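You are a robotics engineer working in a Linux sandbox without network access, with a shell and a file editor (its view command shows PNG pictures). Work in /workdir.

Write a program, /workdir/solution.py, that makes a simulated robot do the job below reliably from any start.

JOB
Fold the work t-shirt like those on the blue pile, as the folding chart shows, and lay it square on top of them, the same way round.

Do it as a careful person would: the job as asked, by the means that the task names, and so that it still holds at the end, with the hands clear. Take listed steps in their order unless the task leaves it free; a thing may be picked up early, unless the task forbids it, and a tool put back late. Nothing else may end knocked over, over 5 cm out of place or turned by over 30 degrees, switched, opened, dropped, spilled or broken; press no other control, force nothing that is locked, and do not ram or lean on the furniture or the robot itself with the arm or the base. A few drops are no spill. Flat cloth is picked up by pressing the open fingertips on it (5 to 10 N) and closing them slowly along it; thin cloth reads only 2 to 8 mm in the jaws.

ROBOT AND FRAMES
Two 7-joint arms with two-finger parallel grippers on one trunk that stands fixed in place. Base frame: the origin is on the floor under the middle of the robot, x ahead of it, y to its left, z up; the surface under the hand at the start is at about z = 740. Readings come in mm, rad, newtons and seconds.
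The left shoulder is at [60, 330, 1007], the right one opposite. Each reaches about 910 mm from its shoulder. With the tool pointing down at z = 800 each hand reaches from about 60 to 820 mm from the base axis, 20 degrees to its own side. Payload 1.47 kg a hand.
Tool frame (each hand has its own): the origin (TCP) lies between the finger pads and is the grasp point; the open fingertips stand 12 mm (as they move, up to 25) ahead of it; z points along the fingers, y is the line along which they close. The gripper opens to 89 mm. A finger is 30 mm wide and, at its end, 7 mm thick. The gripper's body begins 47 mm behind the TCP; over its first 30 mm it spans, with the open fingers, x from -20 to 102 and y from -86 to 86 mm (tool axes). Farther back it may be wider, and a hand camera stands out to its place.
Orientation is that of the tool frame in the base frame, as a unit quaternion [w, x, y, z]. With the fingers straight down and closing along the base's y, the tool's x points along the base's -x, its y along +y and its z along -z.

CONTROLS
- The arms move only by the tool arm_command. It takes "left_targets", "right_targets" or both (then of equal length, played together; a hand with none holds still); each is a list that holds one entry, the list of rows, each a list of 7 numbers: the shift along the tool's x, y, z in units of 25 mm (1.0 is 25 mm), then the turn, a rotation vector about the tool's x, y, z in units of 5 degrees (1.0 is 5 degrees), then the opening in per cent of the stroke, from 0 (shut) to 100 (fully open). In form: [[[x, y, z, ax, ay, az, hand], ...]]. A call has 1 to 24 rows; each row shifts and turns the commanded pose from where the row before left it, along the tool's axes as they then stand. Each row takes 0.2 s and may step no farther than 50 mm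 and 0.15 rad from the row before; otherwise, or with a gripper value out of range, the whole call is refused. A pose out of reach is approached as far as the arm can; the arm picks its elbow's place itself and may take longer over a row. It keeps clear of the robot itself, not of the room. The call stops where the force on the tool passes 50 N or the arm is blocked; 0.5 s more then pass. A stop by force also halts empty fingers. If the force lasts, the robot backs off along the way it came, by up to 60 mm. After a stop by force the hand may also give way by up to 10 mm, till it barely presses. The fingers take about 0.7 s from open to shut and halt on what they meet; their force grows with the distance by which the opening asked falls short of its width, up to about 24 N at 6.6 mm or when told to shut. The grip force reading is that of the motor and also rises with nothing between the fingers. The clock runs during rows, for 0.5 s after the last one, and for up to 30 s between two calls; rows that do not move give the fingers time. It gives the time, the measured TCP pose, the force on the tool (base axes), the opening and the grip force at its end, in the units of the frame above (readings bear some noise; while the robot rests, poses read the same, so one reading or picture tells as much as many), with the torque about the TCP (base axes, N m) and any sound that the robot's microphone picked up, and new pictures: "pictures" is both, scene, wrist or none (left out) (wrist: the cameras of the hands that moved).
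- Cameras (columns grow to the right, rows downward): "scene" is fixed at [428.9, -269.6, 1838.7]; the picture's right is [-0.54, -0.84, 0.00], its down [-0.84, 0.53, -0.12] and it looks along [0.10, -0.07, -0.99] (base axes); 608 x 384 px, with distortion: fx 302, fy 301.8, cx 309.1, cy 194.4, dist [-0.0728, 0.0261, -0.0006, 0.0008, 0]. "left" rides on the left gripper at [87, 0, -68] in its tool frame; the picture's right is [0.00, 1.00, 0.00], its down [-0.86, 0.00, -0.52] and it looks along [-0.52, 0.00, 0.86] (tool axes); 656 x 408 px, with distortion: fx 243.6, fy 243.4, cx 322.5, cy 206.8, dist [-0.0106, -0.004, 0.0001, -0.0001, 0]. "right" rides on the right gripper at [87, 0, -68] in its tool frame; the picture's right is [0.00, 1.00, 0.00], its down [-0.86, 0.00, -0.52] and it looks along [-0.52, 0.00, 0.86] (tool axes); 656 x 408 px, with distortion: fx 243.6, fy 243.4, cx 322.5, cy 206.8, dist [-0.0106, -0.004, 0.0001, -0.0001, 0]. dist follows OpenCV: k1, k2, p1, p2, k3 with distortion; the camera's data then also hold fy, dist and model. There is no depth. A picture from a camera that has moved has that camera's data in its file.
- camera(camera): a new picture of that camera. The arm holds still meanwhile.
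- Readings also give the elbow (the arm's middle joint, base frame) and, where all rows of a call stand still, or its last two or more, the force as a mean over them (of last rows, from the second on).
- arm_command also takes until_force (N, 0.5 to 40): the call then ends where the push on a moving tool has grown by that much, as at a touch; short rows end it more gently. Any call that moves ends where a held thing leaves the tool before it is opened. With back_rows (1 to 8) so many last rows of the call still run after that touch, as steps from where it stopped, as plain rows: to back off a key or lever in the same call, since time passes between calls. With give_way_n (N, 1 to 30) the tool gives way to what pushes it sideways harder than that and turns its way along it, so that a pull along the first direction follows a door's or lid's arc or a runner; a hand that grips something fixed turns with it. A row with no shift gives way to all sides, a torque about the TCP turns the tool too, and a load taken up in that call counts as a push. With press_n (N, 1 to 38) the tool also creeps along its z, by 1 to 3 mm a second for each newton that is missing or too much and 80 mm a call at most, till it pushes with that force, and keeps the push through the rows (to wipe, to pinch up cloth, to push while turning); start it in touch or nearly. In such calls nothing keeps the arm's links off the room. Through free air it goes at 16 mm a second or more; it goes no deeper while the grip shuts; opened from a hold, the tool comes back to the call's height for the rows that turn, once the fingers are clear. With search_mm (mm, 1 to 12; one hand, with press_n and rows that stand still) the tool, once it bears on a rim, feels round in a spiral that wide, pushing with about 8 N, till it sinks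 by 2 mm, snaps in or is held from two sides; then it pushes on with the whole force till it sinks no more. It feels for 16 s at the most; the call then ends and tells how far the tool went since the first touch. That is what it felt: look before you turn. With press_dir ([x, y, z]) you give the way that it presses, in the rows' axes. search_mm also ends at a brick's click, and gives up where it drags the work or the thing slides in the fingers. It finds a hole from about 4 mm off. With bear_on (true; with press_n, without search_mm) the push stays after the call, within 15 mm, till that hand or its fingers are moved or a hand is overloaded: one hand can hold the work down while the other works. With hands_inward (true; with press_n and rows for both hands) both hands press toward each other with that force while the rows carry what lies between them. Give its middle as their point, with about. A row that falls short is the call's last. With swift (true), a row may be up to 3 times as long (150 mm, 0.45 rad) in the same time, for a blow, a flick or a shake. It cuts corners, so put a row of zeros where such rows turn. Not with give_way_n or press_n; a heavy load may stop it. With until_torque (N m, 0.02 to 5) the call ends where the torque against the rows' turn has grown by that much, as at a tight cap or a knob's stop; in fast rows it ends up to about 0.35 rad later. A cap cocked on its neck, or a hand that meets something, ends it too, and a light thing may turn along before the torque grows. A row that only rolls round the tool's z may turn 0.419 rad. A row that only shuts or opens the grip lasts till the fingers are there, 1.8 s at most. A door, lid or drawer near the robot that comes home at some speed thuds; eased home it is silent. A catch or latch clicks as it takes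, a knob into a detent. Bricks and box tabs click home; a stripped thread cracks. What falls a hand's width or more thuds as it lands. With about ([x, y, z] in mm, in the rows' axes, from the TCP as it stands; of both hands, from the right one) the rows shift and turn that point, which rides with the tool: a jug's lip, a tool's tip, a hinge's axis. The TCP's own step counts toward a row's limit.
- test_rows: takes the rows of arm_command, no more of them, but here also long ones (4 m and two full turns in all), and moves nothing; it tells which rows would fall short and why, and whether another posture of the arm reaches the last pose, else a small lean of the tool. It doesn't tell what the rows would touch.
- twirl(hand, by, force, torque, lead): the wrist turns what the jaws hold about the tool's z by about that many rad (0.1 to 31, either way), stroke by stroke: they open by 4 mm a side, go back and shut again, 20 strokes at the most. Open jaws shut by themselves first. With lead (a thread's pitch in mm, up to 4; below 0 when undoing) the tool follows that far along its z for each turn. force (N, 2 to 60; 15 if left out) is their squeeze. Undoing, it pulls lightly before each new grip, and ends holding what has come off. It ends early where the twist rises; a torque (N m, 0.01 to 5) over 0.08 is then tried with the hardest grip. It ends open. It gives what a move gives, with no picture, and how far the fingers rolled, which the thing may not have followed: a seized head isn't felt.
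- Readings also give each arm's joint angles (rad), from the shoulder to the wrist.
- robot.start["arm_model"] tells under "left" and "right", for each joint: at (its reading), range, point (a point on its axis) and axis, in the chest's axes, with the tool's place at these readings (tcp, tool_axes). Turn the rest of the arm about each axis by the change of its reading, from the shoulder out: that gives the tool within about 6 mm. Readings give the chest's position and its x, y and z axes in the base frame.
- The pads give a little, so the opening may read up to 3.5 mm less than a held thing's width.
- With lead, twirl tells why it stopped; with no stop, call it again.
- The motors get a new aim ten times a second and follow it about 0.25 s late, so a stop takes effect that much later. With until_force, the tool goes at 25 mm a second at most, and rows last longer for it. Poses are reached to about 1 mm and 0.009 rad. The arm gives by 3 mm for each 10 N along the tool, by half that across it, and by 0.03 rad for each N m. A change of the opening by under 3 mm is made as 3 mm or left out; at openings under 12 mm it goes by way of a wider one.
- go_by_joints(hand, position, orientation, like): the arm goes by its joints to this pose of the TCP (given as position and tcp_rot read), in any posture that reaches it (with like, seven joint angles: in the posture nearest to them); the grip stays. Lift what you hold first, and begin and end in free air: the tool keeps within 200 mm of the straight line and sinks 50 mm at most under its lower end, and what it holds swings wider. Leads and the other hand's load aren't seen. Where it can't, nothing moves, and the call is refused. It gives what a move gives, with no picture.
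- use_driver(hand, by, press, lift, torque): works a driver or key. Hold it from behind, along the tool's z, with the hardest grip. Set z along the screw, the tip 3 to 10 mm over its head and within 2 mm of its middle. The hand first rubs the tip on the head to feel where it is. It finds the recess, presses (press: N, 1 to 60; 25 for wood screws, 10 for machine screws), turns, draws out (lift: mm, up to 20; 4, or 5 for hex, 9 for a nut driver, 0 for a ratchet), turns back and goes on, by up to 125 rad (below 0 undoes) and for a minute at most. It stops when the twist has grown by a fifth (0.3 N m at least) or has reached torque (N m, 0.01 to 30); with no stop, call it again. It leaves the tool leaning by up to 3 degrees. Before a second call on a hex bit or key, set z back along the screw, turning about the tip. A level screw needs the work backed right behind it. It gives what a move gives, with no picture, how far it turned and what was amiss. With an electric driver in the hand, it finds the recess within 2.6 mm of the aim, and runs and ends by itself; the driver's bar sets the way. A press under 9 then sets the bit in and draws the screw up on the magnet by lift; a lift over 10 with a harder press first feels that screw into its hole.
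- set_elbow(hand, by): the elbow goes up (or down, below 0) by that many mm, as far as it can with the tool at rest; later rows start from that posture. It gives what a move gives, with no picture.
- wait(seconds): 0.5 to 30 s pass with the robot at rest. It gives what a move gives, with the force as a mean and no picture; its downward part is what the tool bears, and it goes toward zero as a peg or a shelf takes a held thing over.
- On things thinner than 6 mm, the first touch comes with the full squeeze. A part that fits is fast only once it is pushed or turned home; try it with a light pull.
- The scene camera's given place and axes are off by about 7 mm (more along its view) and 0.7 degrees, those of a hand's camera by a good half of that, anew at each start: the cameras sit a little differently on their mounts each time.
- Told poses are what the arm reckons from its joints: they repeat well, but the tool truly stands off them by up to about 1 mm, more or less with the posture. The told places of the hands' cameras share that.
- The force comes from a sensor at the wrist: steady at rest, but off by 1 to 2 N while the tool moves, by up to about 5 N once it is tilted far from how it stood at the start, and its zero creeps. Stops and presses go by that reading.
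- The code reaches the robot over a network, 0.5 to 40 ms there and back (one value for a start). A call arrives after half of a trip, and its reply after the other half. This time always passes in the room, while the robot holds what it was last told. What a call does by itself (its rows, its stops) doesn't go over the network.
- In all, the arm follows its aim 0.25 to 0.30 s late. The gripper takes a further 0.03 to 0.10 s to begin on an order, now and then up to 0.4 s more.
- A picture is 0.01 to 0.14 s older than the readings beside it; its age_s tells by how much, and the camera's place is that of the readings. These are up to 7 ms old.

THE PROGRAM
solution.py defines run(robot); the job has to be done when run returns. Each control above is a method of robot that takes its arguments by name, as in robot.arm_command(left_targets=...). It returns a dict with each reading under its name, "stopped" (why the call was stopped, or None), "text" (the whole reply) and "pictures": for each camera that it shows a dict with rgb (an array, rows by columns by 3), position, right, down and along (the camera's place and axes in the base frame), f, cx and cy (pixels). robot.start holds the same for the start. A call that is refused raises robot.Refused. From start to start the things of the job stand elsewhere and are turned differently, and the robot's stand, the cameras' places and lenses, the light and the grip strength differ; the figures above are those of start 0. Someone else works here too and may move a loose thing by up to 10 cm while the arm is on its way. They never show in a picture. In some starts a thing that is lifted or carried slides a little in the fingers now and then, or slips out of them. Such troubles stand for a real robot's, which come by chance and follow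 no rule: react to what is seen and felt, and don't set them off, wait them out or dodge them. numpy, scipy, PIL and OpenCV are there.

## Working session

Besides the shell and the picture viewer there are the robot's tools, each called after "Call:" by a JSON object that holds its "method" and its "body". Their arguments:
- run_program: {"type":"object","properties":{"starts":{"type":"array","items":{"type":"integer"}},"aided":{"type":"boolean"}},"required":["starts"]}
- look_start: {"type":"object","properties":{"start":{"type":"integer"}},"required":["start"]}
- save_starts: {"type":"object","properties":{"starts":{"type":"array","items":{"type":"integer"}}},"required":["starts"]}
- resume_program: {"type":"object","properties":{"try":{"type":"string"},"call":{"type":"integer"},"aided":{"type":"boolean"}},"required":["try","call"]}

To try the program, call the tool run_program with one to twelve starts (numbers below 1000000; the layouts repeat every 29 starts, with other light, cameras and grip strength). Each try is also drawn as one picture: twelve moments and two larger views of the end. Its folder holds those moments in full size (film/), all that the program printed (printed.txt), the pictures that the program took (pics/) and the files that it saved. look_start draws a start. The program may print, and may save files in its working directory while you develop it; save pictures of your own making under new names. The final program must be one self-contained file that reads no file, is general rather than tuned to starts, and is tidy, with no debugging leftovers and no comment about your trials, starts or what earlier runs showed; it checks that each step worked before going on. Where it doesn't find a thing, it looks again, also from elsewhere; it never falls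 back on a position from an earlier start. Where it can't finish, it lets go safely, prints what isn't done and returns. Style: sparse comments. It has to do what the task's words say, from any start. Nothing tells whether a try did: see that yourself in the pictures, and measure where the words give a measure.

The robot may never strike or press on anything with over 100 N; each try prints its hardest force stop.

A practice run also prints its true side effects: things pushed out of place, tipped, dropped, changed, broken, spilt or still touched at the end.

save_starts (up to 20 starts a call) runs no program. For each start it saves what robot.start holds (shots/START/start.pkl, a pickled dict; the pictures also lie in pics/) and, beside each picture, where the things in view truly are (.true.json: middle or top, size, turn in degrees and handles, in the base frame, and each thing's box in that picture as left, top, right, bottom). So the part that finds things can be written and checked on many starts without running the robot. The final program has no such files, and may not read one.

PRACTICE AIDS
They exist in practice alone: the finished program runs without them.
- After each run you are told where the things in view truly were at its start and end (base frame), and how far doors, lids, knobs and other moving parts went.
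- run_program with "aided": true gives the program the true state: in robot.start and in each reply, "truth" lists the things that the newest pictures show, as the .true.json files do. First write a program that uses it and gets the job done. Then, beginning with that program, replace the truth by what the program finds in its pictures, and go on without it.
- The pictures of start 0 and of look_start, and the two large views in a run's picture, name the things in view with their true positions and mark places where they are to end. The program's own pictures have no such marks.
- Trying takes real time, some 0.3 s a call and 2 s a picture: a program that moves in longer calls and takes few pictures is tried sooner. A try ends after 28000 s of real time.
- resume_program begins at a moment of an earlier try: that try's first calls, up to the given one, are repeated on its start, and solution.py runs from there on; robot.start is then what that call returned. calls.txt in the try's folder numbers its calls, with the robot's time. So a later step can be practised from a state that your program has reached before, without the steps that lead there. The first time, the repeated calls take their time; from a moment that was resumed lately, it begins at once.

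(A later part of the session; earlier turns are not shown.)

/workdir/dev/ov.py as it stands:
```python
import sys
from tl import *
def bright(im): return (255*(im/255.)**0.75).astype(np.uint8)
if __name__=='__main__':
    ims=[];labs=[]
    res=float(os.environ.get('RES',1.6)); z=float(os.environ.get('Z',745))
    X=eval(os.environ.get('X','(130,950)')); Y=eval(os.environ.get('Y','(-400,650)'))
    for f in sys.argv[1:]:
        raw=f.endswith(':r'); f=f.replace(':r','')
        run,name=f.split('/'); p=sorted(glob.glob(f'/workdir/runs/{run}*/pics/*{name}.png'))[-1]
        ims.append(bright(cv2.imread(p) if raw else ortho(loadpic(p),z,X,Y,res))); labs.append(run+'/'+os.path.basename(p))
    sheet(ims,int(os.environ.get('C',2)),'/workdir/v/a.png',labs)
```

View /workdir/v/a.png

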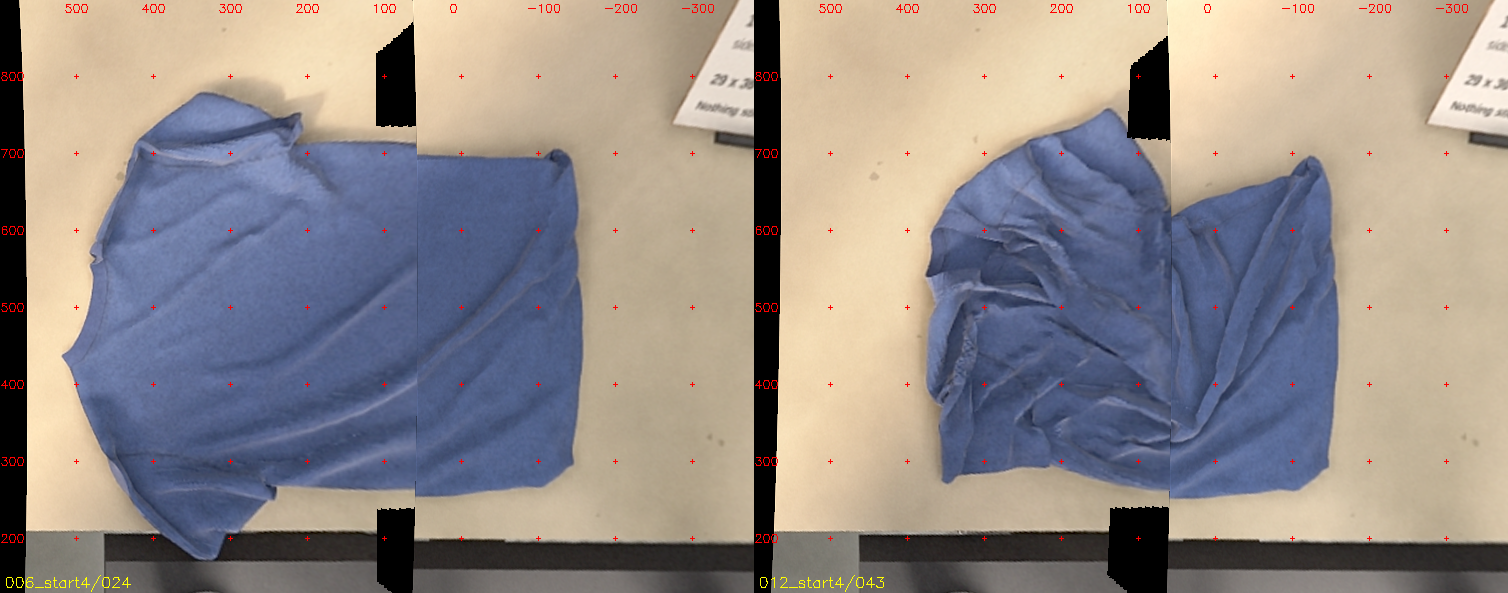

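```bash
cd /workdir; ls; ls dev; cat dev/lib0.py
```

```text
__pycache__
dev
pics
runs
shots
solution.py
start0
v
chain.py
e1.py
e2.py
e3.py
e4.py
e5.py
e6.py
e7.py
e8.py
e9.py
lib0.py
mk.sh
mo.py
ov.py
raw.py
tl.py
import math, time, pickle
import numpy as np, cv2
from scipy.spatial.transform import Rotation as Rot, Slerp

HANDS = ("left", "right")

def quat_to_mat(q):
    return Rot.from_quat([q[1], q[2], q[3], q[0]]).as_matrix()

def rz(deg):
    return Rot.from_euler("z", deg, degrees=True).as_matrix()

DOWN = np.diag([-1.0, 1.0, -1.0])

def tool(yaw=0.0, lean=0.0, toward=0.0):
    """Fingers down, turned by yaw; the fingertips lean by `lean` degrees toward the heading `toward`."""
    a = math.radians(toward)
    axis = np.array([math.sin(a), -math.cos(a), 0.0])
    return Rot.from_rotvec(axis * math.radians(lean)).as_matrix() @ rz(yaw) @ DOWN

class Arms:
    def __init__(self, robot):
        self.robot = robot
        self.last = robot.start
        self.p, self.R, self.g = {}, {}, {}
        for h in HANDS:
            self.sync(h)
            self.g[h] = 100.0 if robot.start[h + "_width"] > 80 else (0.0 if robot.start[h + "_width"] < 12 else robot.start[h + "_width"] / 0.89)

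    def sync(self, h):
        self.p[h] = np.array(self.last[h + "_position"], float)
        self.R[h] = quat_to_mat(self.last[h + "_tcp_rot"])

    def pos(self, h):
        return np.array(self.last[h + "_position"], float)

    def force(self, h):
        return np.array(self.last[h + "_wrist_force"], float)

    def rows(self, h, poses):
        p, R, out = self.p[h], self.R[h], []
        for q, S, g in poses:
            out.append([*(R.T @ (q - p) / 25.0), *(np.degrees(Rot.from_matrix(R.T @ S).as_rotvec()) / 5.0), g])
            p, R = q, S
        return [[[float(v) for v in r] for r in out]]

    def play(self, paths, pictures=None, **kw):
        n = max(len(v) for v in paths.values())
        paths = {h: list(v) + [v[-1]] * (n - len(v)) for h, v in paths.items()}
        for i in range(0, n, 24):
            args = {h + "_targets": self.rows(h, v[i:i + 24]) for h, v in paths.items()}
            if pictures and i + 24 >= n:
                args["pictures"] = pictures
            self.last = self.robot.arm_command(**args, **kw)
            for h, v in paths.items():
                self.p[h], self.R[h], self.g[h] = v[i:i + 24][-1]
            for line in self.last["text"].split("\n"):
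                if not line.startswith(("time_s", "left_", "right_", "chest", "left joints", "right joints", "truth")):
                    print("  !", line[:300])
            short = [h for h in paths if h + " hand out of reach" in self.last["text"]]
            for h in paths:
                if self.last["stopped"] or h in short or "press_n" in kw:
                    self.sync(h)
            if self.last["stopped"]:
                break
        return self.last

    def line(self, goals, step=45.0, turn=0.14, n=1, start=None):
        start = start or {h: (self.p[h], self.R[h], self.g[h]) for h in goals}
        full = {}
        for h, (q, S, g) in goals.items():
            p, R, g0 = start[h]
            q = p if q is None else np.array(q, float)
            S = R if S is None else S
            w = Rot.from_matrix(R.T @ S).as_rotvec()
            full[h] = (p, R, q, w, g0 if g is None else g)
            n = max(n, math.ceil(np.linalg.norm(q - p) / step), math.ceil(np.linalg.norm(w) / turn))
        return {h: [(p + (q - p) * k / n, R @ Rot.from_rotvec(w * k / n).as_matrix(), g) for k in range(1, n + 1)]
                for h, (p, R, q, w, g) in full.items()}

    def route(self, legs, **kw):
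        out = {h: [] for h in legs[0] if h in HANDS}
        start = None
        for leg in legs:
            opt = dict(kw); opt.update({k: v for k, v in leg.items() if k not in HANDS})
            part = self.line({h: leg.get(h, (None, None, None)) for h in out}, start=start, **opt)
            for h in out:
                out[h] += part[h]
            start = {h: out[h][-1] for h in out}
        return out

    def go(self, *legs, pictures=None, cmd=None, **kw):
        return self.play(self.route(legs, **kw), pictures=pictures, **(cmd or {}))

    def report(self, tag=""):
        r = self.last
        print(tag, "t=%.1f" % r["time_s"], "stop=", r["stopped"])
        for h in HANDS:
            print("   ", h, r[h + "_position"], "err", np.round(self.pos(h) - self.p[h], 1), "F", r[h + "_wrist_force"], "w", r[h + "_width"], "gf", r[h + "_grip_force"], "q", r[h + "_joint angles"])

    def joints(self, h, p, R, like=None):
        q = Rot.from_matrix(R).as_quat()
        kw = dict(like=[float(v) for v in like]) if like is not None else {}
        self.last = self.robot.go_by_joints(hand=h, position=[float(v) for v in p], orientation=[float(v) for v in (q[3], q[0], q[1], q[2])], **kw)
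        self.sync(h)

def truth(r):
    t = r.get("truth") or []
    t = t["things"] if isinstance(t, dict) else t
    for x in t:
        if x["name"] == "work t-shirt":
            return x

SHOULDER = {"left": np.array([60.0, 330.0, 1007.0]), "right": np.array([60.0, -330.0, 1007.0])}
UP = np.array([0.0, 0.0, 1.0])

def stretch(h, p, R):
    z = R[:, 2]
    v = np.asarray(p, float) - 247 * z - SHOULDER[h]
    side = np.linalg.norm(v - (v @ z) * z)
    return math.hypot(v @ z, side - 76)

def radial(h, p):
    v = np.asarray(p, float)[:2] - SHOULDER[h][:2]
    return math.degrees(math.atan2(v[1], v[0]))

def reaching(h, p, yaw, least=0.0, toward=None, limit=625):
    toward = radial(h, p) if toward is None else toward
    for lean in np.arange(least, 110, 1.0):
        R = tool(yaw, lean, toward)
        if stretch(h, p, R) <= limit:
            return R
    return min((tool(yaw, l, toward) for l in range(0, 110, 2)), key=lambda R: stretch(h, p, R))

def v3(p, z):
    return np.array([p[0], p[1], z], float)

def tip_drop(w):
    """How far the fingertips stand ahead of the TCP at an opening in mm."""
    return float(np.interp(w, [0, 20, 35, 49, 70, 89], [25, 24.6, 23.6, 22, 17.8, 12]))

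def pinch(A, goals, w=45, z0=743.5, force=7.0, steps=4, jig=1.5):
    g = w / 0.89
    def height(h, w):
        R = goals[h][1]
        return z0 + tip_drop(w) * -R[2, 2] + 14 * abs(R[2, 0])
    A.go({h: (v3(p, height(h, w) + 70), R, g) for h, (p, R) in goals.items()},
         {**{h: (v3(p, height(h, w) + 8), R, g) for h, (p, R) in goals.items()}, "n": 2},
         {**{h: (v3(p, height(h, w) - 1), R, g) for h, (p, R) in goals.items()}, "n": 2})
    dz = {h: float(np.clip((A.force(h)[2] - force) * 0.3, -3, 8)) for h in goals}
    print("   touch", {h: (float(A.force(h)[2]), float(A.pos(h)[2]), round(dz[h], 1)) for h in goals}, A.last["time_s"])
    rows = {h: [(v3(p, height(h, x) - 1 + dz[h]), R @ rz(jig * (k % 2)), x / 0.89) for k, x in enumerate([*np.linspace(w, 0, steps + 1), 0, 0])] for h, (p, R) in goals.items()}
    A.play(rows)
    print("   shut", {h: (float(A.force(h)[2]), float(A.pos(h)[2]), A.last[h + "_width"], A.last[h + "_grip_force"]) for h in goals}, A.last["time_s"])

T0 = time.time()
def rep(A, tag):
    A.report(tag); t = truth(A.last); print("    real", round(time.time() - T0), t and (t["own_corners"], t["neck"], t["top_z"], t["lies_open"]))

def survey(A, tag, x=480, yl=400, yr=-20):
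    A.go(dict(left=(v3(A.p["left"], max(900, A.p["left"][2])), None, 100), right=(v3(A.p["right"], max(900, A.p["right"][2])), None, 100)),
         dict(left=([x, yl, 1150], tool(270), 100), right=([x, yr - 87, 1150], tool(-90), 100)), pictures="both")
    rep(A, tag)

def arc(p0, p1, top, end, n):
    out = []
    for k in range(1, n + 1):
        a = math.pi * k / n
        f = (1 - math.cos(a)) / 2
        out.append(v3(p0[:2] + (np.array(p1[:2]) - p0[:2]) * f, p0[2] + (end - p0[2]) * f + top * math.sin(a)))
    return out

def carry(A, goals, n=12, end=778, open_w=35, follow=45):
    """goals: hand -> (xy, arc height, final orientation)"""
    paths = {}
    for h, (q, top, S) in goals.items():
        p0, R0 = A.p[h], A.R[h]
        w = Rot.from_matrix(R0.T @ S).as_rotvec()
        pts = arc(p0, q, top, end, n)
        rows = [(p, R0 @ Rot.from_rotvec(w * (k + 1) / n).as_matrix(), 0) for k, p in enumerate(pts)]
        d = v3(np.array(q) - p0[:2], 0); d /= np.linalg.norm(d)
        e, g = pts[-1], open_w / 0.89
        rows += [(e, S, 0), (e, S, g), (e + d * follow / 2, S, g), (e + d * follow, S, g), (e + d * (follow + 10) + 40 * UP, S, g), (e + d * (follow + 10) + 85 * UP, S, g)]
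        paths[h] = rows
    A.play(paths)
```

```bash
cd /workdir/dev; for f in e3.py e4.py e5.py e6.py e7.py tl.py mo.py; do echo "#### $f"; cat $f; done
```

```text
#### e3.py
def run(robot):
    A = Arms(robot)
    t0 = time.time()
    def rep(tag):
        A.report(tag); t = truth(A.last); print("    real", round(time.time() - t0), t and (t["own_corners"], t["neck"], t["top_z"], t["lies_open"]))
    t = truth(robot.start)
    n, s = np.array(t["neck"][:2]), np.array(t["own_corners"][2][:2])
    ang = math.degrees(math.atan2(*(s - n)[::-1]) - math.atan2(-382, -9))
    M = rz(ang)[:2, :2]
    place = lambda p: n + M @ (np.array(p) - [742, 61])
    wide = n[1] > 150
    print("angle", ang, wide, time.time())
    if wide:
        pl, pr, yl, yr, half, drop = place([480, 226]), place([728, -255]), 270 + ang, -100 + ang, 280, 545
    else:
        pl, pr, yl, yr, half, drop = place([586, 197]), place([748, -162]), 295 + ang, -100 + ang, 197, 600
    A.go(dict(left=(v3(pl, 950), tool(140), 50), right=(v3(pr, 950), tool(yr), 50)), dict(left=(v3(pl, 850), tool(yl), 50), right=(v3(pr, 850), tool(yr), 50)))
    pinch(A, dict(left=(pl, tool(yl)), right=(pr, tool(yr))))
    c0 = (pl + pr) / 2
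    a0 = math.degrees(math.atan2(*(pl - pr)[::-1]))
    def both(c, a, z, hf, ll=0, lr=0):
        u = np.array([math.cos(math.radians(a)), math.sin(math.radians(a))])
        l, r = v3(c + hf * u, z), v3(c - hf * u, z)
        return dict(left=(l, reaching("left", l, 180 + a, ll), 0), right=(r, reaching("right", r, -180 + a, lr), 0))
    hf = min(half, 197)
    xc = 490
    A.go(both(c0, a0, 850, half - 5), both(np.array([520, 50]), 90, 1150, hf, 20, 20), both(np.array([500, 30]), 60, 1380, hf, 50, 50),
         both(np.array([xc, -50]), 30, 1400, hf, 60, 60), both(np.array([xc, -190]), 0, 1390, hf, 60, 60), pictures="both")
    rep("hang")
    legs = []
    for f in np.linspace(0, 1, 7):
        legs.append(both(np.array([xc, -190 + f * (drop + 10)]), 0, 740 + drop + 10 - f * (drop - 30), hf + (half - hf) * min(1, f * 1.5), 60 * (1 - f), 60 * (1 - f)))
    A.go(*legs, pictures="both")
    rep("laid")
    A.go({h: (A.p[h] - [0, 0, 5], None, 45) for h in HANDS} | dict(n=2), {h: (A.p[h] + [0, 20, 40], None, 45) for h in HANDS}, {h: (A.p[h] + [0, 20, 150], None, 100) for h in HANDS})
    A.go(dict(left=([500, 420, 1150], tool(180, 10, 0), 100), right=([430, -100, 1100], tool(-120, 10, 0), 100)),
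         dict(left=([500, 420, 1150], tool(90, 10, 90), 100), right=([430, -330, 1150], tool(-90, 10, -90), 100)), pictures="both")
    rep("look")
#### e4.py
def run(robot):
    A = Arms(robot)
    A.go(dict(left=([500, 420, 1100], tool(180), 100)))
    survey(A, "s0")
    R = tool(180)
    A.go(dict(left=([540, 320, 830], R, 80), right=([480, -200, 1100], None, None)))
    z = 747.5 + tip_drop(0)
    A.go(dict(left=([545, 320, 830], R, 0)), dict(left=([545, 320, z], R, 0)), dict(left=([560, 540, z], R, 0), step=35), dict(left=([560, 540, 830], R, 0)),
         dict(left=([420, 340, 830], R, 0)), dict(left=([420, 340, z], R, 0)), dict(left=([390, 540, z], R, 0), step=35), dict(left=([390, 540, 830], R, 0)))
    survey(A, "s1")
#### e5.py
def run(robot):
    A = Arms(robot)
    pl, pr = np.array([752, 335.]), np.array([690, -110.])
    pinch(A, dict(left=(pl, tool(270)), right=(pr, tool(-90))))
    A.go(dict(left=([745, 310, 830], None, 0), right=([685, -112, 795], None, 0)), pictures="wrist")
    carry(A, dict(left=([440, 305], 90, tool(270)), right=([570, -115], 25, tool(-90))))
    survey(A, "far")
    pl, pr = np.array([228, 335.]), np.array([278, -100.])
    Rl = tool(270, 15, 180)
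    pinch(A, dict(left=(pl, Rl), right=(pr, tool(-90))))
    A.go(dict(left=([245, 320, 830], None, 0), right=([280, -105, 795], None, 0)), pictures="wrist")
    carry(A, dict(left=([470, 320], 70, tool(270)), right=([412, -110], 25, tool(-90))), end=783)
    survey(A, "near")
#### e6.py
def run(robot):
    A = Arms(robot)
    pl, pr = np.array([572, -138.]), np.array([362, -135.])
    A.go(dict(left=([572, 150, 1000], tool(180), 60), right=([362, -200, 1000], tool(-180), 60)))
    pinch(A, dict(left=(pl, tool(180)), right=(pr, tool(-180))), w=55, z0=745)
    def both(y, z, d=0):
        l, r = np.array([572, y, z]), np.array([360, y, z])
        return dict(left=(l, reaching("left", l, 180), 0), right=(r, reaching("right", r, -180), 0))
    A.go(both(-150, 790), both(-270, 790), pictures="wrist")
    rep(A, "drag")
    pts = arc(np.array([0, -270, 790.]), [0, 285], 130, 788, 16)
    A.go(*[both(p[1], p[2]) for p in pts], step=50)
    rep(A, "over")
    A.go({h: (None, None, 40) for h in HANDS}, {h: (A.p[h] + [0, 45, 0], None, 40) for h in HANDS}, {h: (A.p[h] + [0, 50, 80], None, 40) for h in HANDS}, step=25)
    A.go(dict(left=([572, 330, 1000], tool(180), 100), right=([380, 0, 1000], tool(-180), 100)))
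    survey(A, "hem")
#### e7.py
def run(robot):
    A = Arms(robot)
    spine = truth(robot.start) is not None or "truth" in robot.start
    print("spine", spine, time.time())
    R = tool(-180)
    A.go(dict(left=([480, 420, 1100], tool(270, 45, -90), 100), right=([478, 40, 950], R, 60)))
    if spine:
        pinch(A, dict(right=([478, 42], R)), w=60, z0=745)
        A.go(dict(right=([478, 70, 850], R, 0)), dict(right=([478, 120, 1000], R, 0)), dict(right=([478, 120, 1170], reaching("right", [478, 120, 1170], -180), 0)),
             dict(right=([478, -100, 1230], reaching("right", [478, -100, 1230], -180), 0)))
        A.go(dict(left=([480, 320, 1100], None, 100)), pictures="both")
        rep(A, "hang")
        p = [640, -569, 1220]
        A.go(dict(right=(p, reaching("right", p, -90), 0), left=([480, 0, 1100], None, 100)), step=35)
        A.go(dict(left=([480, -150, 1100], None, 100)), pictures="both")
        A.go(dict(right=([640, -569, 1185], reaching("right", p, -90), 0)), dict(right=([440, -569, 1010], tool(-90, 15, 0), 0)), dict(right=([252, -569, 835], tool(-90, 25, 0), 0)), step=35)
        A.go(dict(left=([480, -160, 1100], None, 100)), pictures="both")
        A.go(dict(right=(None, None, 50), n=3), dict(right=([215, -569, 840], None, 50), n=2), dict(right=([215, -569, 950], None, 50)))
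    else:
        pinch(A, dict(right=([478, 42], R)), w=50, z0=745)
        A.go(dict(right=([478, 20, 780], R, 0)), dict(right=([478, -100, 780], R, 0)), dict(right=(None, None, 50)), dict(right=([478, -130, 780], R, 50)), dict(right=([478, -130, 900], R, 90)),
             dict(right=([490, 185, 900], R, 90)))
        pinch(A, dict(right=([490, 180], R)), w=85, z0=745, steps=6)
        A.go(dict(right=([490, 150, 850], R, 0)), dict(right=([490, 50, 1000], R, 0)), dict(right=([478, -100, 1170], reaching("right", [478, -100, 1170], -180), 0)),
             dict(right=([478, -100, 1230], reaching("right", [478, -100, 1230], -180), 0)))
        A.go(dict(left=([480, 320, 1100], None, 100)), pictures="both")
        rep(A, "hang")
        p = [260, -569, 1200]
        A.go(dict(right=(p, reaching("right", p, -90), 0), left=([480, 0, 1100], None, 100)), step=35)
        A.go(dict(left=([480, -150, 1100], None, 100)), pictures="both")
        A.go(dict(right=([215, -569, 1150], tool(-90), 0)), dict(right=([400, -569, 990], tool(-90), 0)), dict(right=([565, -569, 840], tool(-90, 15, 180), 0)), step=35)
        A.go(dict(left=([480, -160, 1100], None, 100)), pictures="both")
        A.go(dict(right=(None, None, 50), n=3), dict(right=([625, -569, 840], tool(-90), 50), n=2), dict(right=([625, -569, 950], None, 50)))
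    A.go(dict(right=([426, -480, 1130], tool(-90), 100), left=([450, -100, 950], tool(270, 45, -90), 100)), pictures="both")
    rep(A, "end")
#### tl.py
import json, pickle, numpy as np, cv2, glob, os
def loadpic(path):
    path=path.replace('.png','').replace('.json','')
    c=json.load(open(path+'.json'))
    for k in ('position','right','down','along','dist'): c[k]=np.array(c[k],float)
    c['rgb']=cv2.imread(path+'.png')[...,::-1].copy()
    return c
def project(c,P):
    d=np.asarray(P,float)-c['position']
    z=d@c['along']; zz=np.where(z>1,z,np.nan)
    x=d@c['right']/zz; y=d@c['down']/zz
    k1,k2,p1,p2,k3=c['dist']; r2=x*x+y*y
    r2=np.where(r2<3.2,r2,np.nan)
    s=1+k1*r2+k2*r2*r2+k3*r2**3
    xd=x*s+2*p1*x*y+p2*(r2+2*x*x); yd=y*s+p1*(r2+2*y*y)+2*p2*x*y
    return np.stack([c['f']*xd+c['cx'],c['fy']*yd+c['cy']],-1)
def ortho(c,z=742,x=(100,1150),y=(-1000,700),res=2.0,grid=True):
    xs=np.arange(x[1],x[0],-res); ys=np.arange(y[1],y[0],-res)
    X,Y=np.meshgrid(xs,ys,indexing='ij')
    uv=np.nan_to_num(project(c,np.stack([X,Y,X*0+z],-1)),nan=-10).astype(np.float32)
    im=cv2.remap(c['rgb'][...,::-1].copy(),uv[...,0],uv[...,1],cv2.INTER_CUBIC)
    if grid: drawgrid(im,x,y,res)
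    return im
def drawgrid(im,x,y,res):
    for gx in range(int(np.ceil(x[0]/100))*100,int(x[1]),100):
        r=int((x[1]-gx)/res); cv2.putText(im,str(gx),(0,r+4),0,0.4,(0,0,255),1)
        for gy in range(int(np.ceil(y[0]/100))*100,int(y[1]),100):
            cv2.drawMarker(im,(int((y[1]-gy)/res),r),(0,0,255),cv2.MARKER_CROSS,5)
    for gy in range(int(np.ceil(y[0]/100))*100,int(y[1]),100):
        cv2.putText(im,str(gy),(int((y[1]-gy)/res)-12,12),0,0.4,(0,0,255),1)
def sheet(ims,cols,out=None,labels=None):
    h=max(i.shape[0] for i in ims); w=max(i.shape[1] for i in ims)
    rows=-(-len(ims)//cols); S=np.zeros((rows*h,cols*w,3),np.uint8)
    for k,i in enumerate(ims):
        i=i.copy()
        if labels: cv2.putText(i,str(labels[k]),(4,i.shape[0]-6),0,0.5,(0,255,255),1)
        S[k//cols*h:k//cols*h+i.shape[0],k%cols*w:k%cols*w+i.shape[1]]=i
    if out: cv2.imwrite(out,S)
    return S
#### mo.py
import sys
from tl import *
from ov import bright
def finger_mask(shape):
    m=np.full(shape[:2],255,np.uint8)
    cv2.fillPoly(m,[np.array([(40,408),(70,335),(125,330),(185,238),(222,238),(238,290),(205,395),(205,408)]),np.array([(616,408),(586,335),(525,330),(462,238),(425,238),(410,290),(445,395),(445,408)]),np.array([(0,408),(0,385),(656,385),(656,408)])],0)
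    return m
def mosaic(cs,z,X,Y,res):
    xs=np.arange(X[1],X[0],-res); ys=np.arange(Y[1],Y[0],-res)
    GX,GY=np.meshgrid(xs,ys,indexing='ij'); P=np.stack([GX,GY,GX*0+z],-1)
    out=np.zeros(GX.shape+(3,),np.uint8); best=np.zeros(GX.shape)
    for c in cs:
        uv=np.nan_to_num(project(c,P),nan=-10).astype(np.float32)
        im=cv2.remap(c['rgb'][...,::-1].copy(),uv[...,0],uv[...,1],cv2.INTER_CUBIC)
        ok=cv2.remap(finger_mask(c['rgb'].shape),uv[...,0],uv[...,1],cv2.INTER_NEAREST)>0
        q=ok/np.linalg.norm(P-c['position'],axis=-1)
        out[q>best]=im[q>best]; best=np.maximum(best,q)
    out=bright(out); drawgrid(out,X,Y,res); return out
if __name__=='__main__':
    ims=[];labs=[]
    res=float(os.environ.get('RES',1.3)); z=float(os.environ.get('Z',745))
    X=eval(os.environ.get('X','(130,900)')); Y=eval(os.environ.get('Y','(-380,600)'))
    for f in sys.argv[1:]:
        run,_,sel=f.partition('/')
        for d in sorted(glob.glob(f'/workdir/runs/{run}' + ('' if '_' in run else '_*'))):
            ns=sorted({os.path.basename(p)[:3] for p in glob.glob(d+'/pics/*.png')})
            groups=[[loadpic(p) for p in glob.glob(f'{d}/pics/{n}_*.png') if 'scene' not in p] for n in ns]
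            idx=eval('list(range(len(ns)))['+(sel or ':')+']')
            for i in np.atleast_1d(idx):
                ims.append(mosaic(groups[i],z,X,Y,res)); labs.append(os.path.basename(d)+'/'+ns[i])
    sheet(ims,int(os.environ.get('C',2)),'/workdir/v/a.png',labs)
```

View /workdir/start0/pics/000_scene.png

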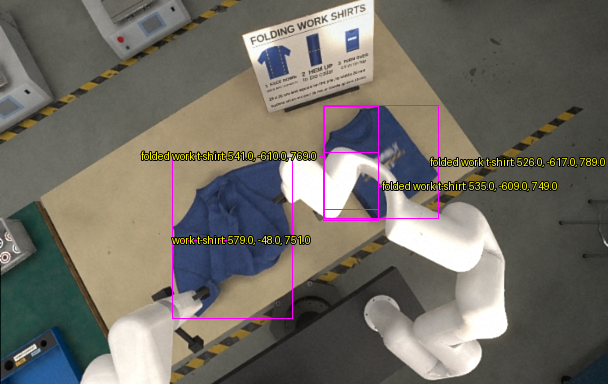

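```bash
cd /workdir/dev; ls ../runs | tr '\n' ' '; RES=1.6 C=2 python3 mo.py 006/: 007/-2: 008/-1
```

```text
003_start0 004_start4 005_start10 005_start4 006_start4 007_start4 008_start4 009_start4 010_start4 011_start10 011_start14 011_start16 011_start2 011_start22 011_start24 011_start28 011_start7 012_start4 
```

View /workdir/v/a.png

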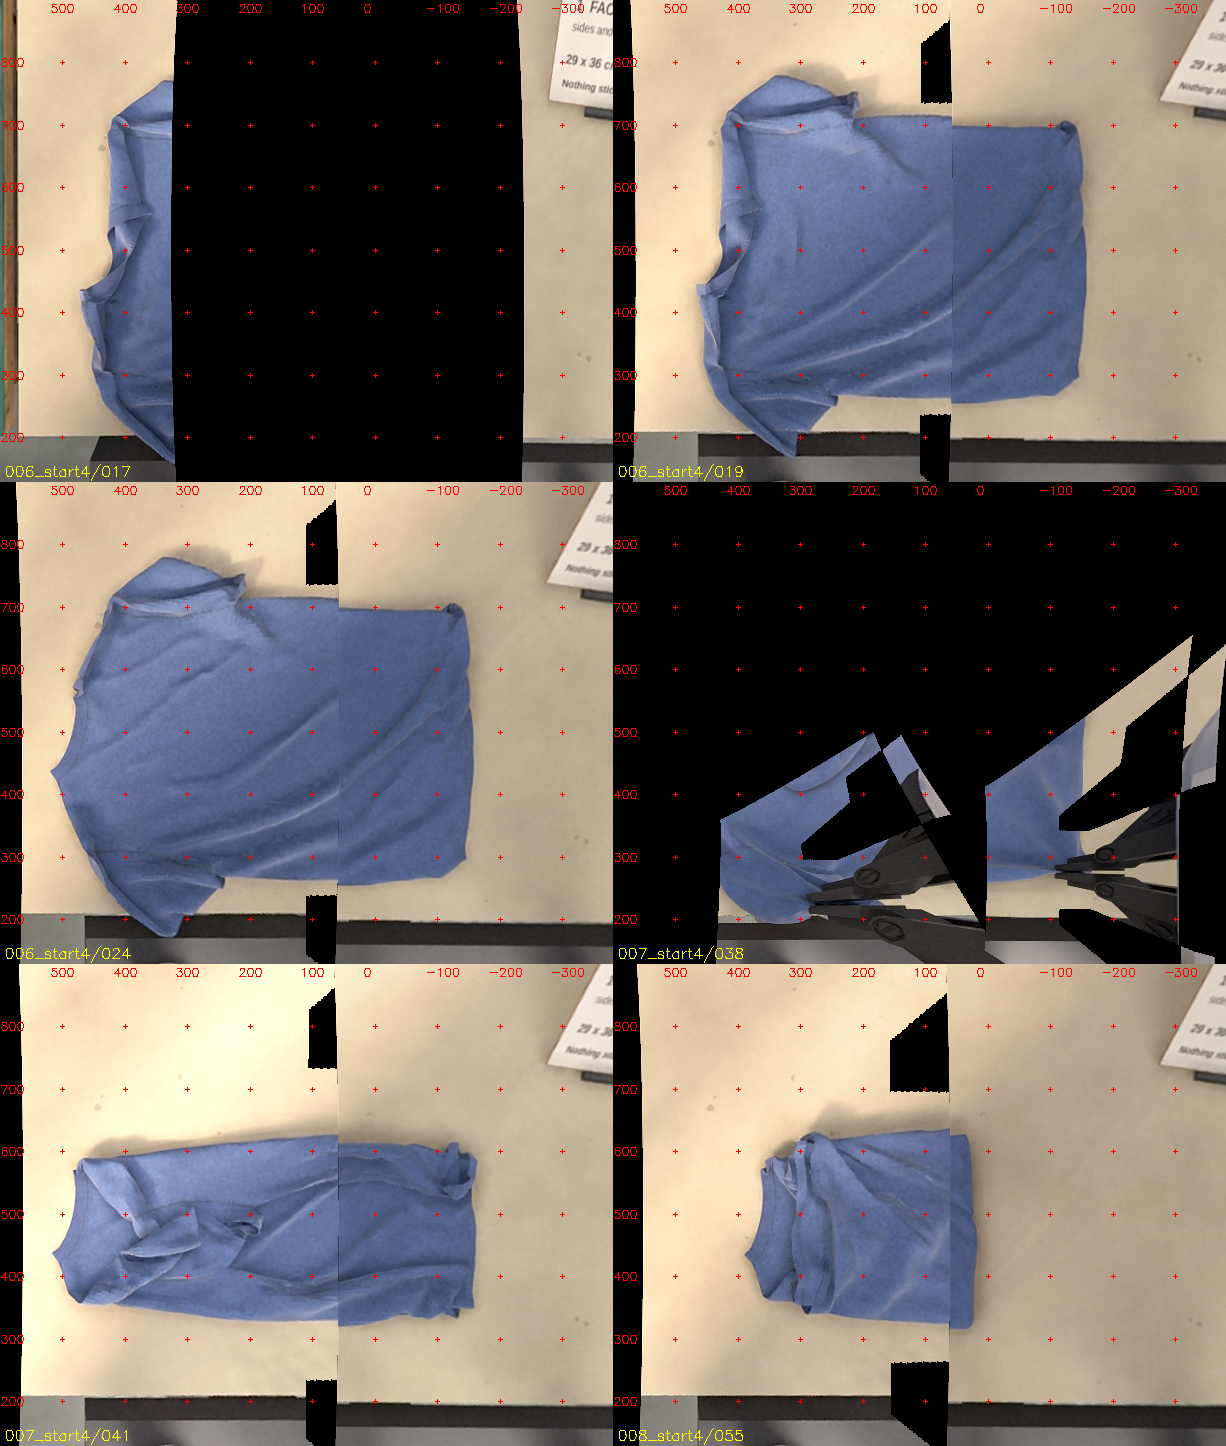

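```bash
cd /workdir/dev; cat e8.py; echo; cat e9.py; echo; cat ov.py raw.py; ls ../runs/011_start2 ../runs/011_start2/pics ../shots/3 ../shots/3/pics; cat ../runs/011_start2/calls.txt | cut -c1-200 | head -30
```

```text
def piles(r):
    t = r.get("truth") or []
    t = t["things"] if isinstance(t, dict) else t
    return sorted([(x["centre"], x["yaw"], x["tilt"]) for x in t if x["name"].startswith("folded")], key=lambda v: v[0][2])

def run(robot):
    A = Arms(robot)
    print("begin", time.time())
    A.go(dict(right=([430, -450, 1130], tool(-90), 100), left=([450, 300, 1100], None, 100)), pictures="both")
    P = piles(A.last); print(P)
    c, yaw = np.array(P[0][0], float), P[0][1] + 90
    u = rz(yaw) @ [0, 1, 0]
    R = tool(-270 + yaw, 20, 90 + yaw)
    s = c - u * 175
    A.go(dict(right=(v3(s, 900), tool(-180), 100)), dict(right=(v3(s, 850), R, 100)), dict(right=(v3(s, 762), R, 100)))
    A.report("down")
    A.go(dict(right=(v3(s + u * 40, 762), R, 100)), step=8, cmd=dict(until_force=12))
    A.report("push")
    A.go(dict(right=(v3(s + u * 90, 762), R, 100)), step=8, cmd=dict(until_force=12))
    A.report("push")
    A.go(dict(right=(v3(s + u * 60, 762), R, 100)), dict(right=(v3(s + u * 60, 1100), tool(-270), 100)), pictures="both")
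    print(piles(A.last)); print("end", time.time())

def stroke(a, b, yaw, w, z, h):
    a, b = np.array(a, float), np.array(b, float)
    out = []
    for p, dz, st in ((a, 50, 48), (a, 0, 25), (b, 0, 40), (b, 50, 48)):
        R = reaching(h, v3(p, 770), yaw)
        out.append(((v3(p, z + dz + tip_drop(w) * -R[2, 2] + 14 * abs(R[2, 0]) + (w / 2 + 7) * abs(R[2, 1])), R, w / 0.89), st))
    return out

def strokes(A, plan):
    paths = {h: A.route([{h: g, "step": st} for s in ss for g, st in s])[h] for h, ss in plan.items()}
    A.play(paths)

def run(robot):
    A = Arms(robot)
    for w in (89, 45, 0):
        A.go(dict(right=([480, -280, 800], tool(-90), w / 0.89)), dict(right=([480, -280, 744 + tip_drop(w)], None, None), n=3))
        A.go(dict(right=([480, -280, 735 + tip_drop(w)], None, None)), step=1.5, cmd=dict(until_force=3))
        print(w, A.pos("right"), A.force("right"))
        A.go(dict(right=(A.p["right"] - [0, 0, 1.5], None, None), n=2))
        print(w, A.pos("right"), A.force("right"))
    A.go(dict(right=([480, -280, 850], tool(-180), 50)))
    z = 746
    strokes(A, dict(left=[stroke([600, 330], [870, 270], 270, 45, z, "left"), stroke([600, 230], [800, 190], 270, 45, z, "left"), stroke([600, 350], [680, 490], 220, 45, z, "left")],
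                    right=[stroke([500, 120], [240, -160], -135, 60, z, "right"), stroke([450, 100], [230, 20], -180, 60, z, "right"), stroke([560, 50], [450, -200], -110, 60, z, "right")]))
    survey(A, "s1")

import sys
from tl import *
def bright(im): return (255*(im/255.)**0.75).astype(np.uint8)
if __name__=='__main__':
    ims=[];labs=[]
    res=float(os.environ.get('RES',1.6)); z=float(os.environ.get('Z',745))
    X=eval(os.environ.get('X','(130,950)')); Y=eval(os.environ.get('Y','(-400,650)'))
    for f in sys.argv[1:]:
        raw=f.endswith(':r'); f=f.replace(':r','')
        run,name=f.split('/'); p=sorted(glob.glob(f'/workdir/runs/{run}*/pics/*{name}.png'))[-1]
        ims.append(bright(cv2.imread(p) if raw else ortho(loadpic(p),z,X,Y,res))); labs.append(run+'/'+os.path.basename(p))
    sheet(ims,int(os.environ.get('C',2)),'/workdir/v/a.png',labs)
import sys
from tl import *
from ov import bright
ims=[];labs=[]
for f in sys.argv[1:]:
    run,cam,sel=(f.split('/')+['',''])[:3]
    for d in sorted(glob.glob(f'/workdir/runs/{run}' + ('' if '_' in run else '_*'))):
        ps=sorted(glob.glob(f'{d}/pics/*{cam}.png')); ps=eval('ps['+(sel or ':')+']')
        for p in ([ps] if isinstance(ps,str) else ps):
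            s=float(os.environ.get('S',0.7)); ims.append(bright(cv2.resize(cv2.imread(p),None,fx=s,fy=s,interpolation=cv2.INTER_AREA if s<1 else cv2.INTER_CUBIC))); labs.append(os.path.basename(d)+'/'+os.path.basename(p))
sheet(ims,int(os.environ.get('C',4)),'/workdir/v/a.png',labs)
../runs/011_start2:
calls.txt
film
film.png
pics
printed.txt
solution.py

../runs/011_start2/pics:
000_left.json
000_left.png
000_right.json
000_right.png
000_scene.json
000_scene.png
001_left.json
001_left.png
001_right.json
001_right.png
001_scene.json
001_scene.png
008_right.json
008_right.png
008_scene.json
008_scene.png

../shots/3:
pics
start.pkl

../shots/3/pics:
000_left.json
000_left.png
000_left.true.json
000_right.json
000_right.png
000_right.true.json
000_scene.json
000_scene.png
000_scene.true.json
1 3.0 s arm_command
2 8.4 s arm_command
3 10.0 s arm_command
4 12.2 s arm_command
5 13.8 s arm_command
6 16.9 s arm_command
```

```bash
cd /workdir/dev; python3 -c "
import pickle,numpy as np
s=pickle.load(open('../shots/3/start.pkl','rb'))
for k,v in s.items():
    if k=='pictures':
        for c,d in v.items(): print(c,{a:(b if a!='rgb' else b.shape) for a,b in d.items()})
    else: print(k,str(v)[:2500])
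"; cat ../shots/3/pics/*scene*.true.json | head -80
```

```text
stopped None
text time_s: 0.0
left_position: [427.2, 178.3, 1044.0]
left_tcp_rot: [0.0, 0.0, 1.0, 0.0]
left_wrist_force: [0.0, 0.0, 0.0]
left_ft_torque: [0.0, 0.0, 0.0]
left_width: 88.8
left_grip_force: 0.2
left_joint angles: [0.686, -0.288, -0.257, 2.105, -0.075, 1.316, -2.683]
left_elbow: [41.8, 362.0, 1302.1]
right_position: [435.0, -158.0, 1046.0]
right_tcp_rot: [0.0, 0.0, 1.0, 0.0]
right_wrist_force: [0.0, 0.0, 0.0]
right_ft_torque: [0.0, 0.0, 0.0]
right_width: 88.8
right_grip_force: 0.1
right_joint angles: [1.449, -0.374, -0.864, 2.04, -0.288, 1.36, -2.457]
right_elbow: [90.0, -409.8, 1291.9]
chest position: [0.0, -0.1, 1007.1]
chest axes: [[1.0, -0.0004, 0.0], [0.0004, 1.0, 0.0], [0.0, 0.0, 1.0]]
time_s 0.0
left_position [427.2, 178.3, 1044.0]
left_tcp_rot [0.0, 0.0, 1.0, 0.0]
left_wrist_force [0.0, 0.0, 0.0]
left_ft_torque [0.0, 0.0, 0.0]
left_width 88.8
left_grip_force 0.2
left_joint angles [0.686, -0.288, -0.257, 2.105, -0.075, 1.316, -2.683]
left_elbow [41.8, 362.0, 1302.1]
right_position [435.0, -158.0, 1046.0]
right_tcp_rot [0.0, 0.0, 1.0, 0.0]
right_wrist_force [0.0, 0.0, 0.0]
right_ft_torque [0.0, 0.0, 0.0]
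right_width 88.8
right_grip_force 0.1
right_joint angles [1.449, -0.374, -0.864, 2.04, -0.288, 1.36, -2.457]
right_elbow [90.0, -409.8, 1291.9]
chest position [0.0, -0.1, 1007.1]
chest axes [[1.0, -0.0004, 0.0], [0.0004, 1.0, 0.0], [0.0, 0.0, 1.0]]
scene {'position': array([ 329.2, -122.5, 1891. ]), 'right': array([-0.5365, -0.8439,  0.    ]), 'down': array([-0.8092,  0.5144, -0.2838]), 'along': array([ 0.2395, -0.1522, -0.9589]), 'f': 326.6, 'cx': 309.1, 'cy': 194.4, 'fy': 326.4, 'dist': array([-0.0728,  0.0261, -0.0006,  0.0008,  0.    ]), 'model': 'radial', 'age_s': 0.048, 'rgb': (384, 608, 3)}
right {'position': array([ 348.3, -157.6, 1114.3]), 'right': array([ 0.   ,  1.   , -0.001]), 'down': array([8.561e-01, 6.000e-04, 5.168e-01]), 'along': array([ 0.5168, -0.0009, -0.8561]), 'f': 243.6, 'cx': 322.5, 'cy': 206.8, 'fy': 243.4, 'dist': array([-0.0106, -0.004 ,  0.0001, -0.0001,  0.    ]), 'model': 'radial', 'age_s': 0.034, 'rgb': (408, 656, 3)}
left {'position': array([ 340.1,  179.3, 1112.6]), 'right': array([-5.e-04,  1.e+00, -3.e-04]), 'down': array([8.562e-01, 6.000e-04, 5.167e-01]), 'along': array([ 5.167e-01, -1.000e-04, -8.562e-01]), 'f': 243.6, 'cx': 322.5, 'cy': 206.8, 'fy': 243.4, 'dist': array([-0.0106, -0.004 ,  0.0001, -0.0001,  0.    ]), 'model': 'radial', 'age_s': 0.028, 'rgb': (408, 656, 3)}
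arm_model {'left': {'at': [0.68679, -0.28815, -0.25709, 2.10557, -0.0747, 1.3165, -2.68275], 'range': [[-3.05433, 3.05433], [-2.02458, 2.05949], [-3.05433, 3.05433], [-0.05236, 3.15905], [-3.05433, 3.05433], [-1.65806, 3.10669], [-3.05433, 3.05433]], 'point': [[60.0, 330.0, 0.0], [60.0, 330.0, 0.0], [-4.4, 382.8, 280.9], [41.7, 362.2, 295.4], [358.9, 212.0, 283.7], [358.9, 212.0, 283.7], [427.0, 178.4, 186.7]], 'axis': [[0.0, 0.0, -1.0], [0.634, 0.7733, 0.0], [0.2197, -0.1801, -0.9588], [0.4247, 0.9025, -0.0722], [-0.8676, 0.4285, 0.2523], [0.4428, 0.8966, 0.0001], [0.0007, -0.0004, 1.0]], 'slides': [False, False, False, False, False, False, False], 'tcp': [426.9, 178.5, 36.9], 'tool_axes': [[-1.0, -0.0002, 0.0007], [-0.0002, 1.0, 0.0004], [-0.0007, 0.0004, -1.0]]}, 'right': {'at': [1.4488, -0.37437, -0.86341, 2.04116, -0.28833, 1.35961, -2.45812], 'range': [[-3.05433, 3.05433], [-2.02458, 2.05949], [-3.05433, 3.05433], [-0.05236, 3.15905], [-3.05433, 3.05433], [-1.65806, 3.10669], [-3.05433, 3.05433]], 'point': [[60.0, -330.0, 0.0], [60.0, -330.0, 0.0], [47.0, -436.3, 272.7], [90.4, -409.7, 285.2], [376.2, -205.5, 285.9], [376.2, -205.5, 285.9], [435.1, -157.6, 188.9]], 'axis': [[0.0, 0.0, 1.0], [-0.9926, 0.1216, 0.0], [-0.0445, -0.3629, 0.9308], [-0.5589, 0.7813, 0.2779], [0.7583, 0.6172, -0.21], [-0.6313, 0.7755, -0.0001], [-0.0002, -0.0003, -1.0]], 'slides': [False, False, False, False, False, False, False], 'tcp': [435.1, -157.6, 39.1], 'tool_axes': [[-1.0, 0.0002, 0.0002], [0.0002, 1.0, -0.0003], [-0.0002, -0.0003, -1.0]]}}
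{"time_s": 0.0, "things": [{"name": "work t-shirt", "centre": [570.0, -8.0, 751.0], "corners": [[457.0, -175.0, 747.0], [724.0, -296.0, 742.0], [703.0, 187.0, 742.0], [373.0, 254.0, 742.0]], "top_z": 796.0, "own_corners": [[717.0, 35.0, 766.0], [455.0, 81.0, 790.0], [738.0, -273.0, 741.0], [397.0, 267.0, 741.0]], "lies_open": 0.47, "neck": [728.0, 109.0, 742.0], "box": [178, 175, 302, 344]}]}
```

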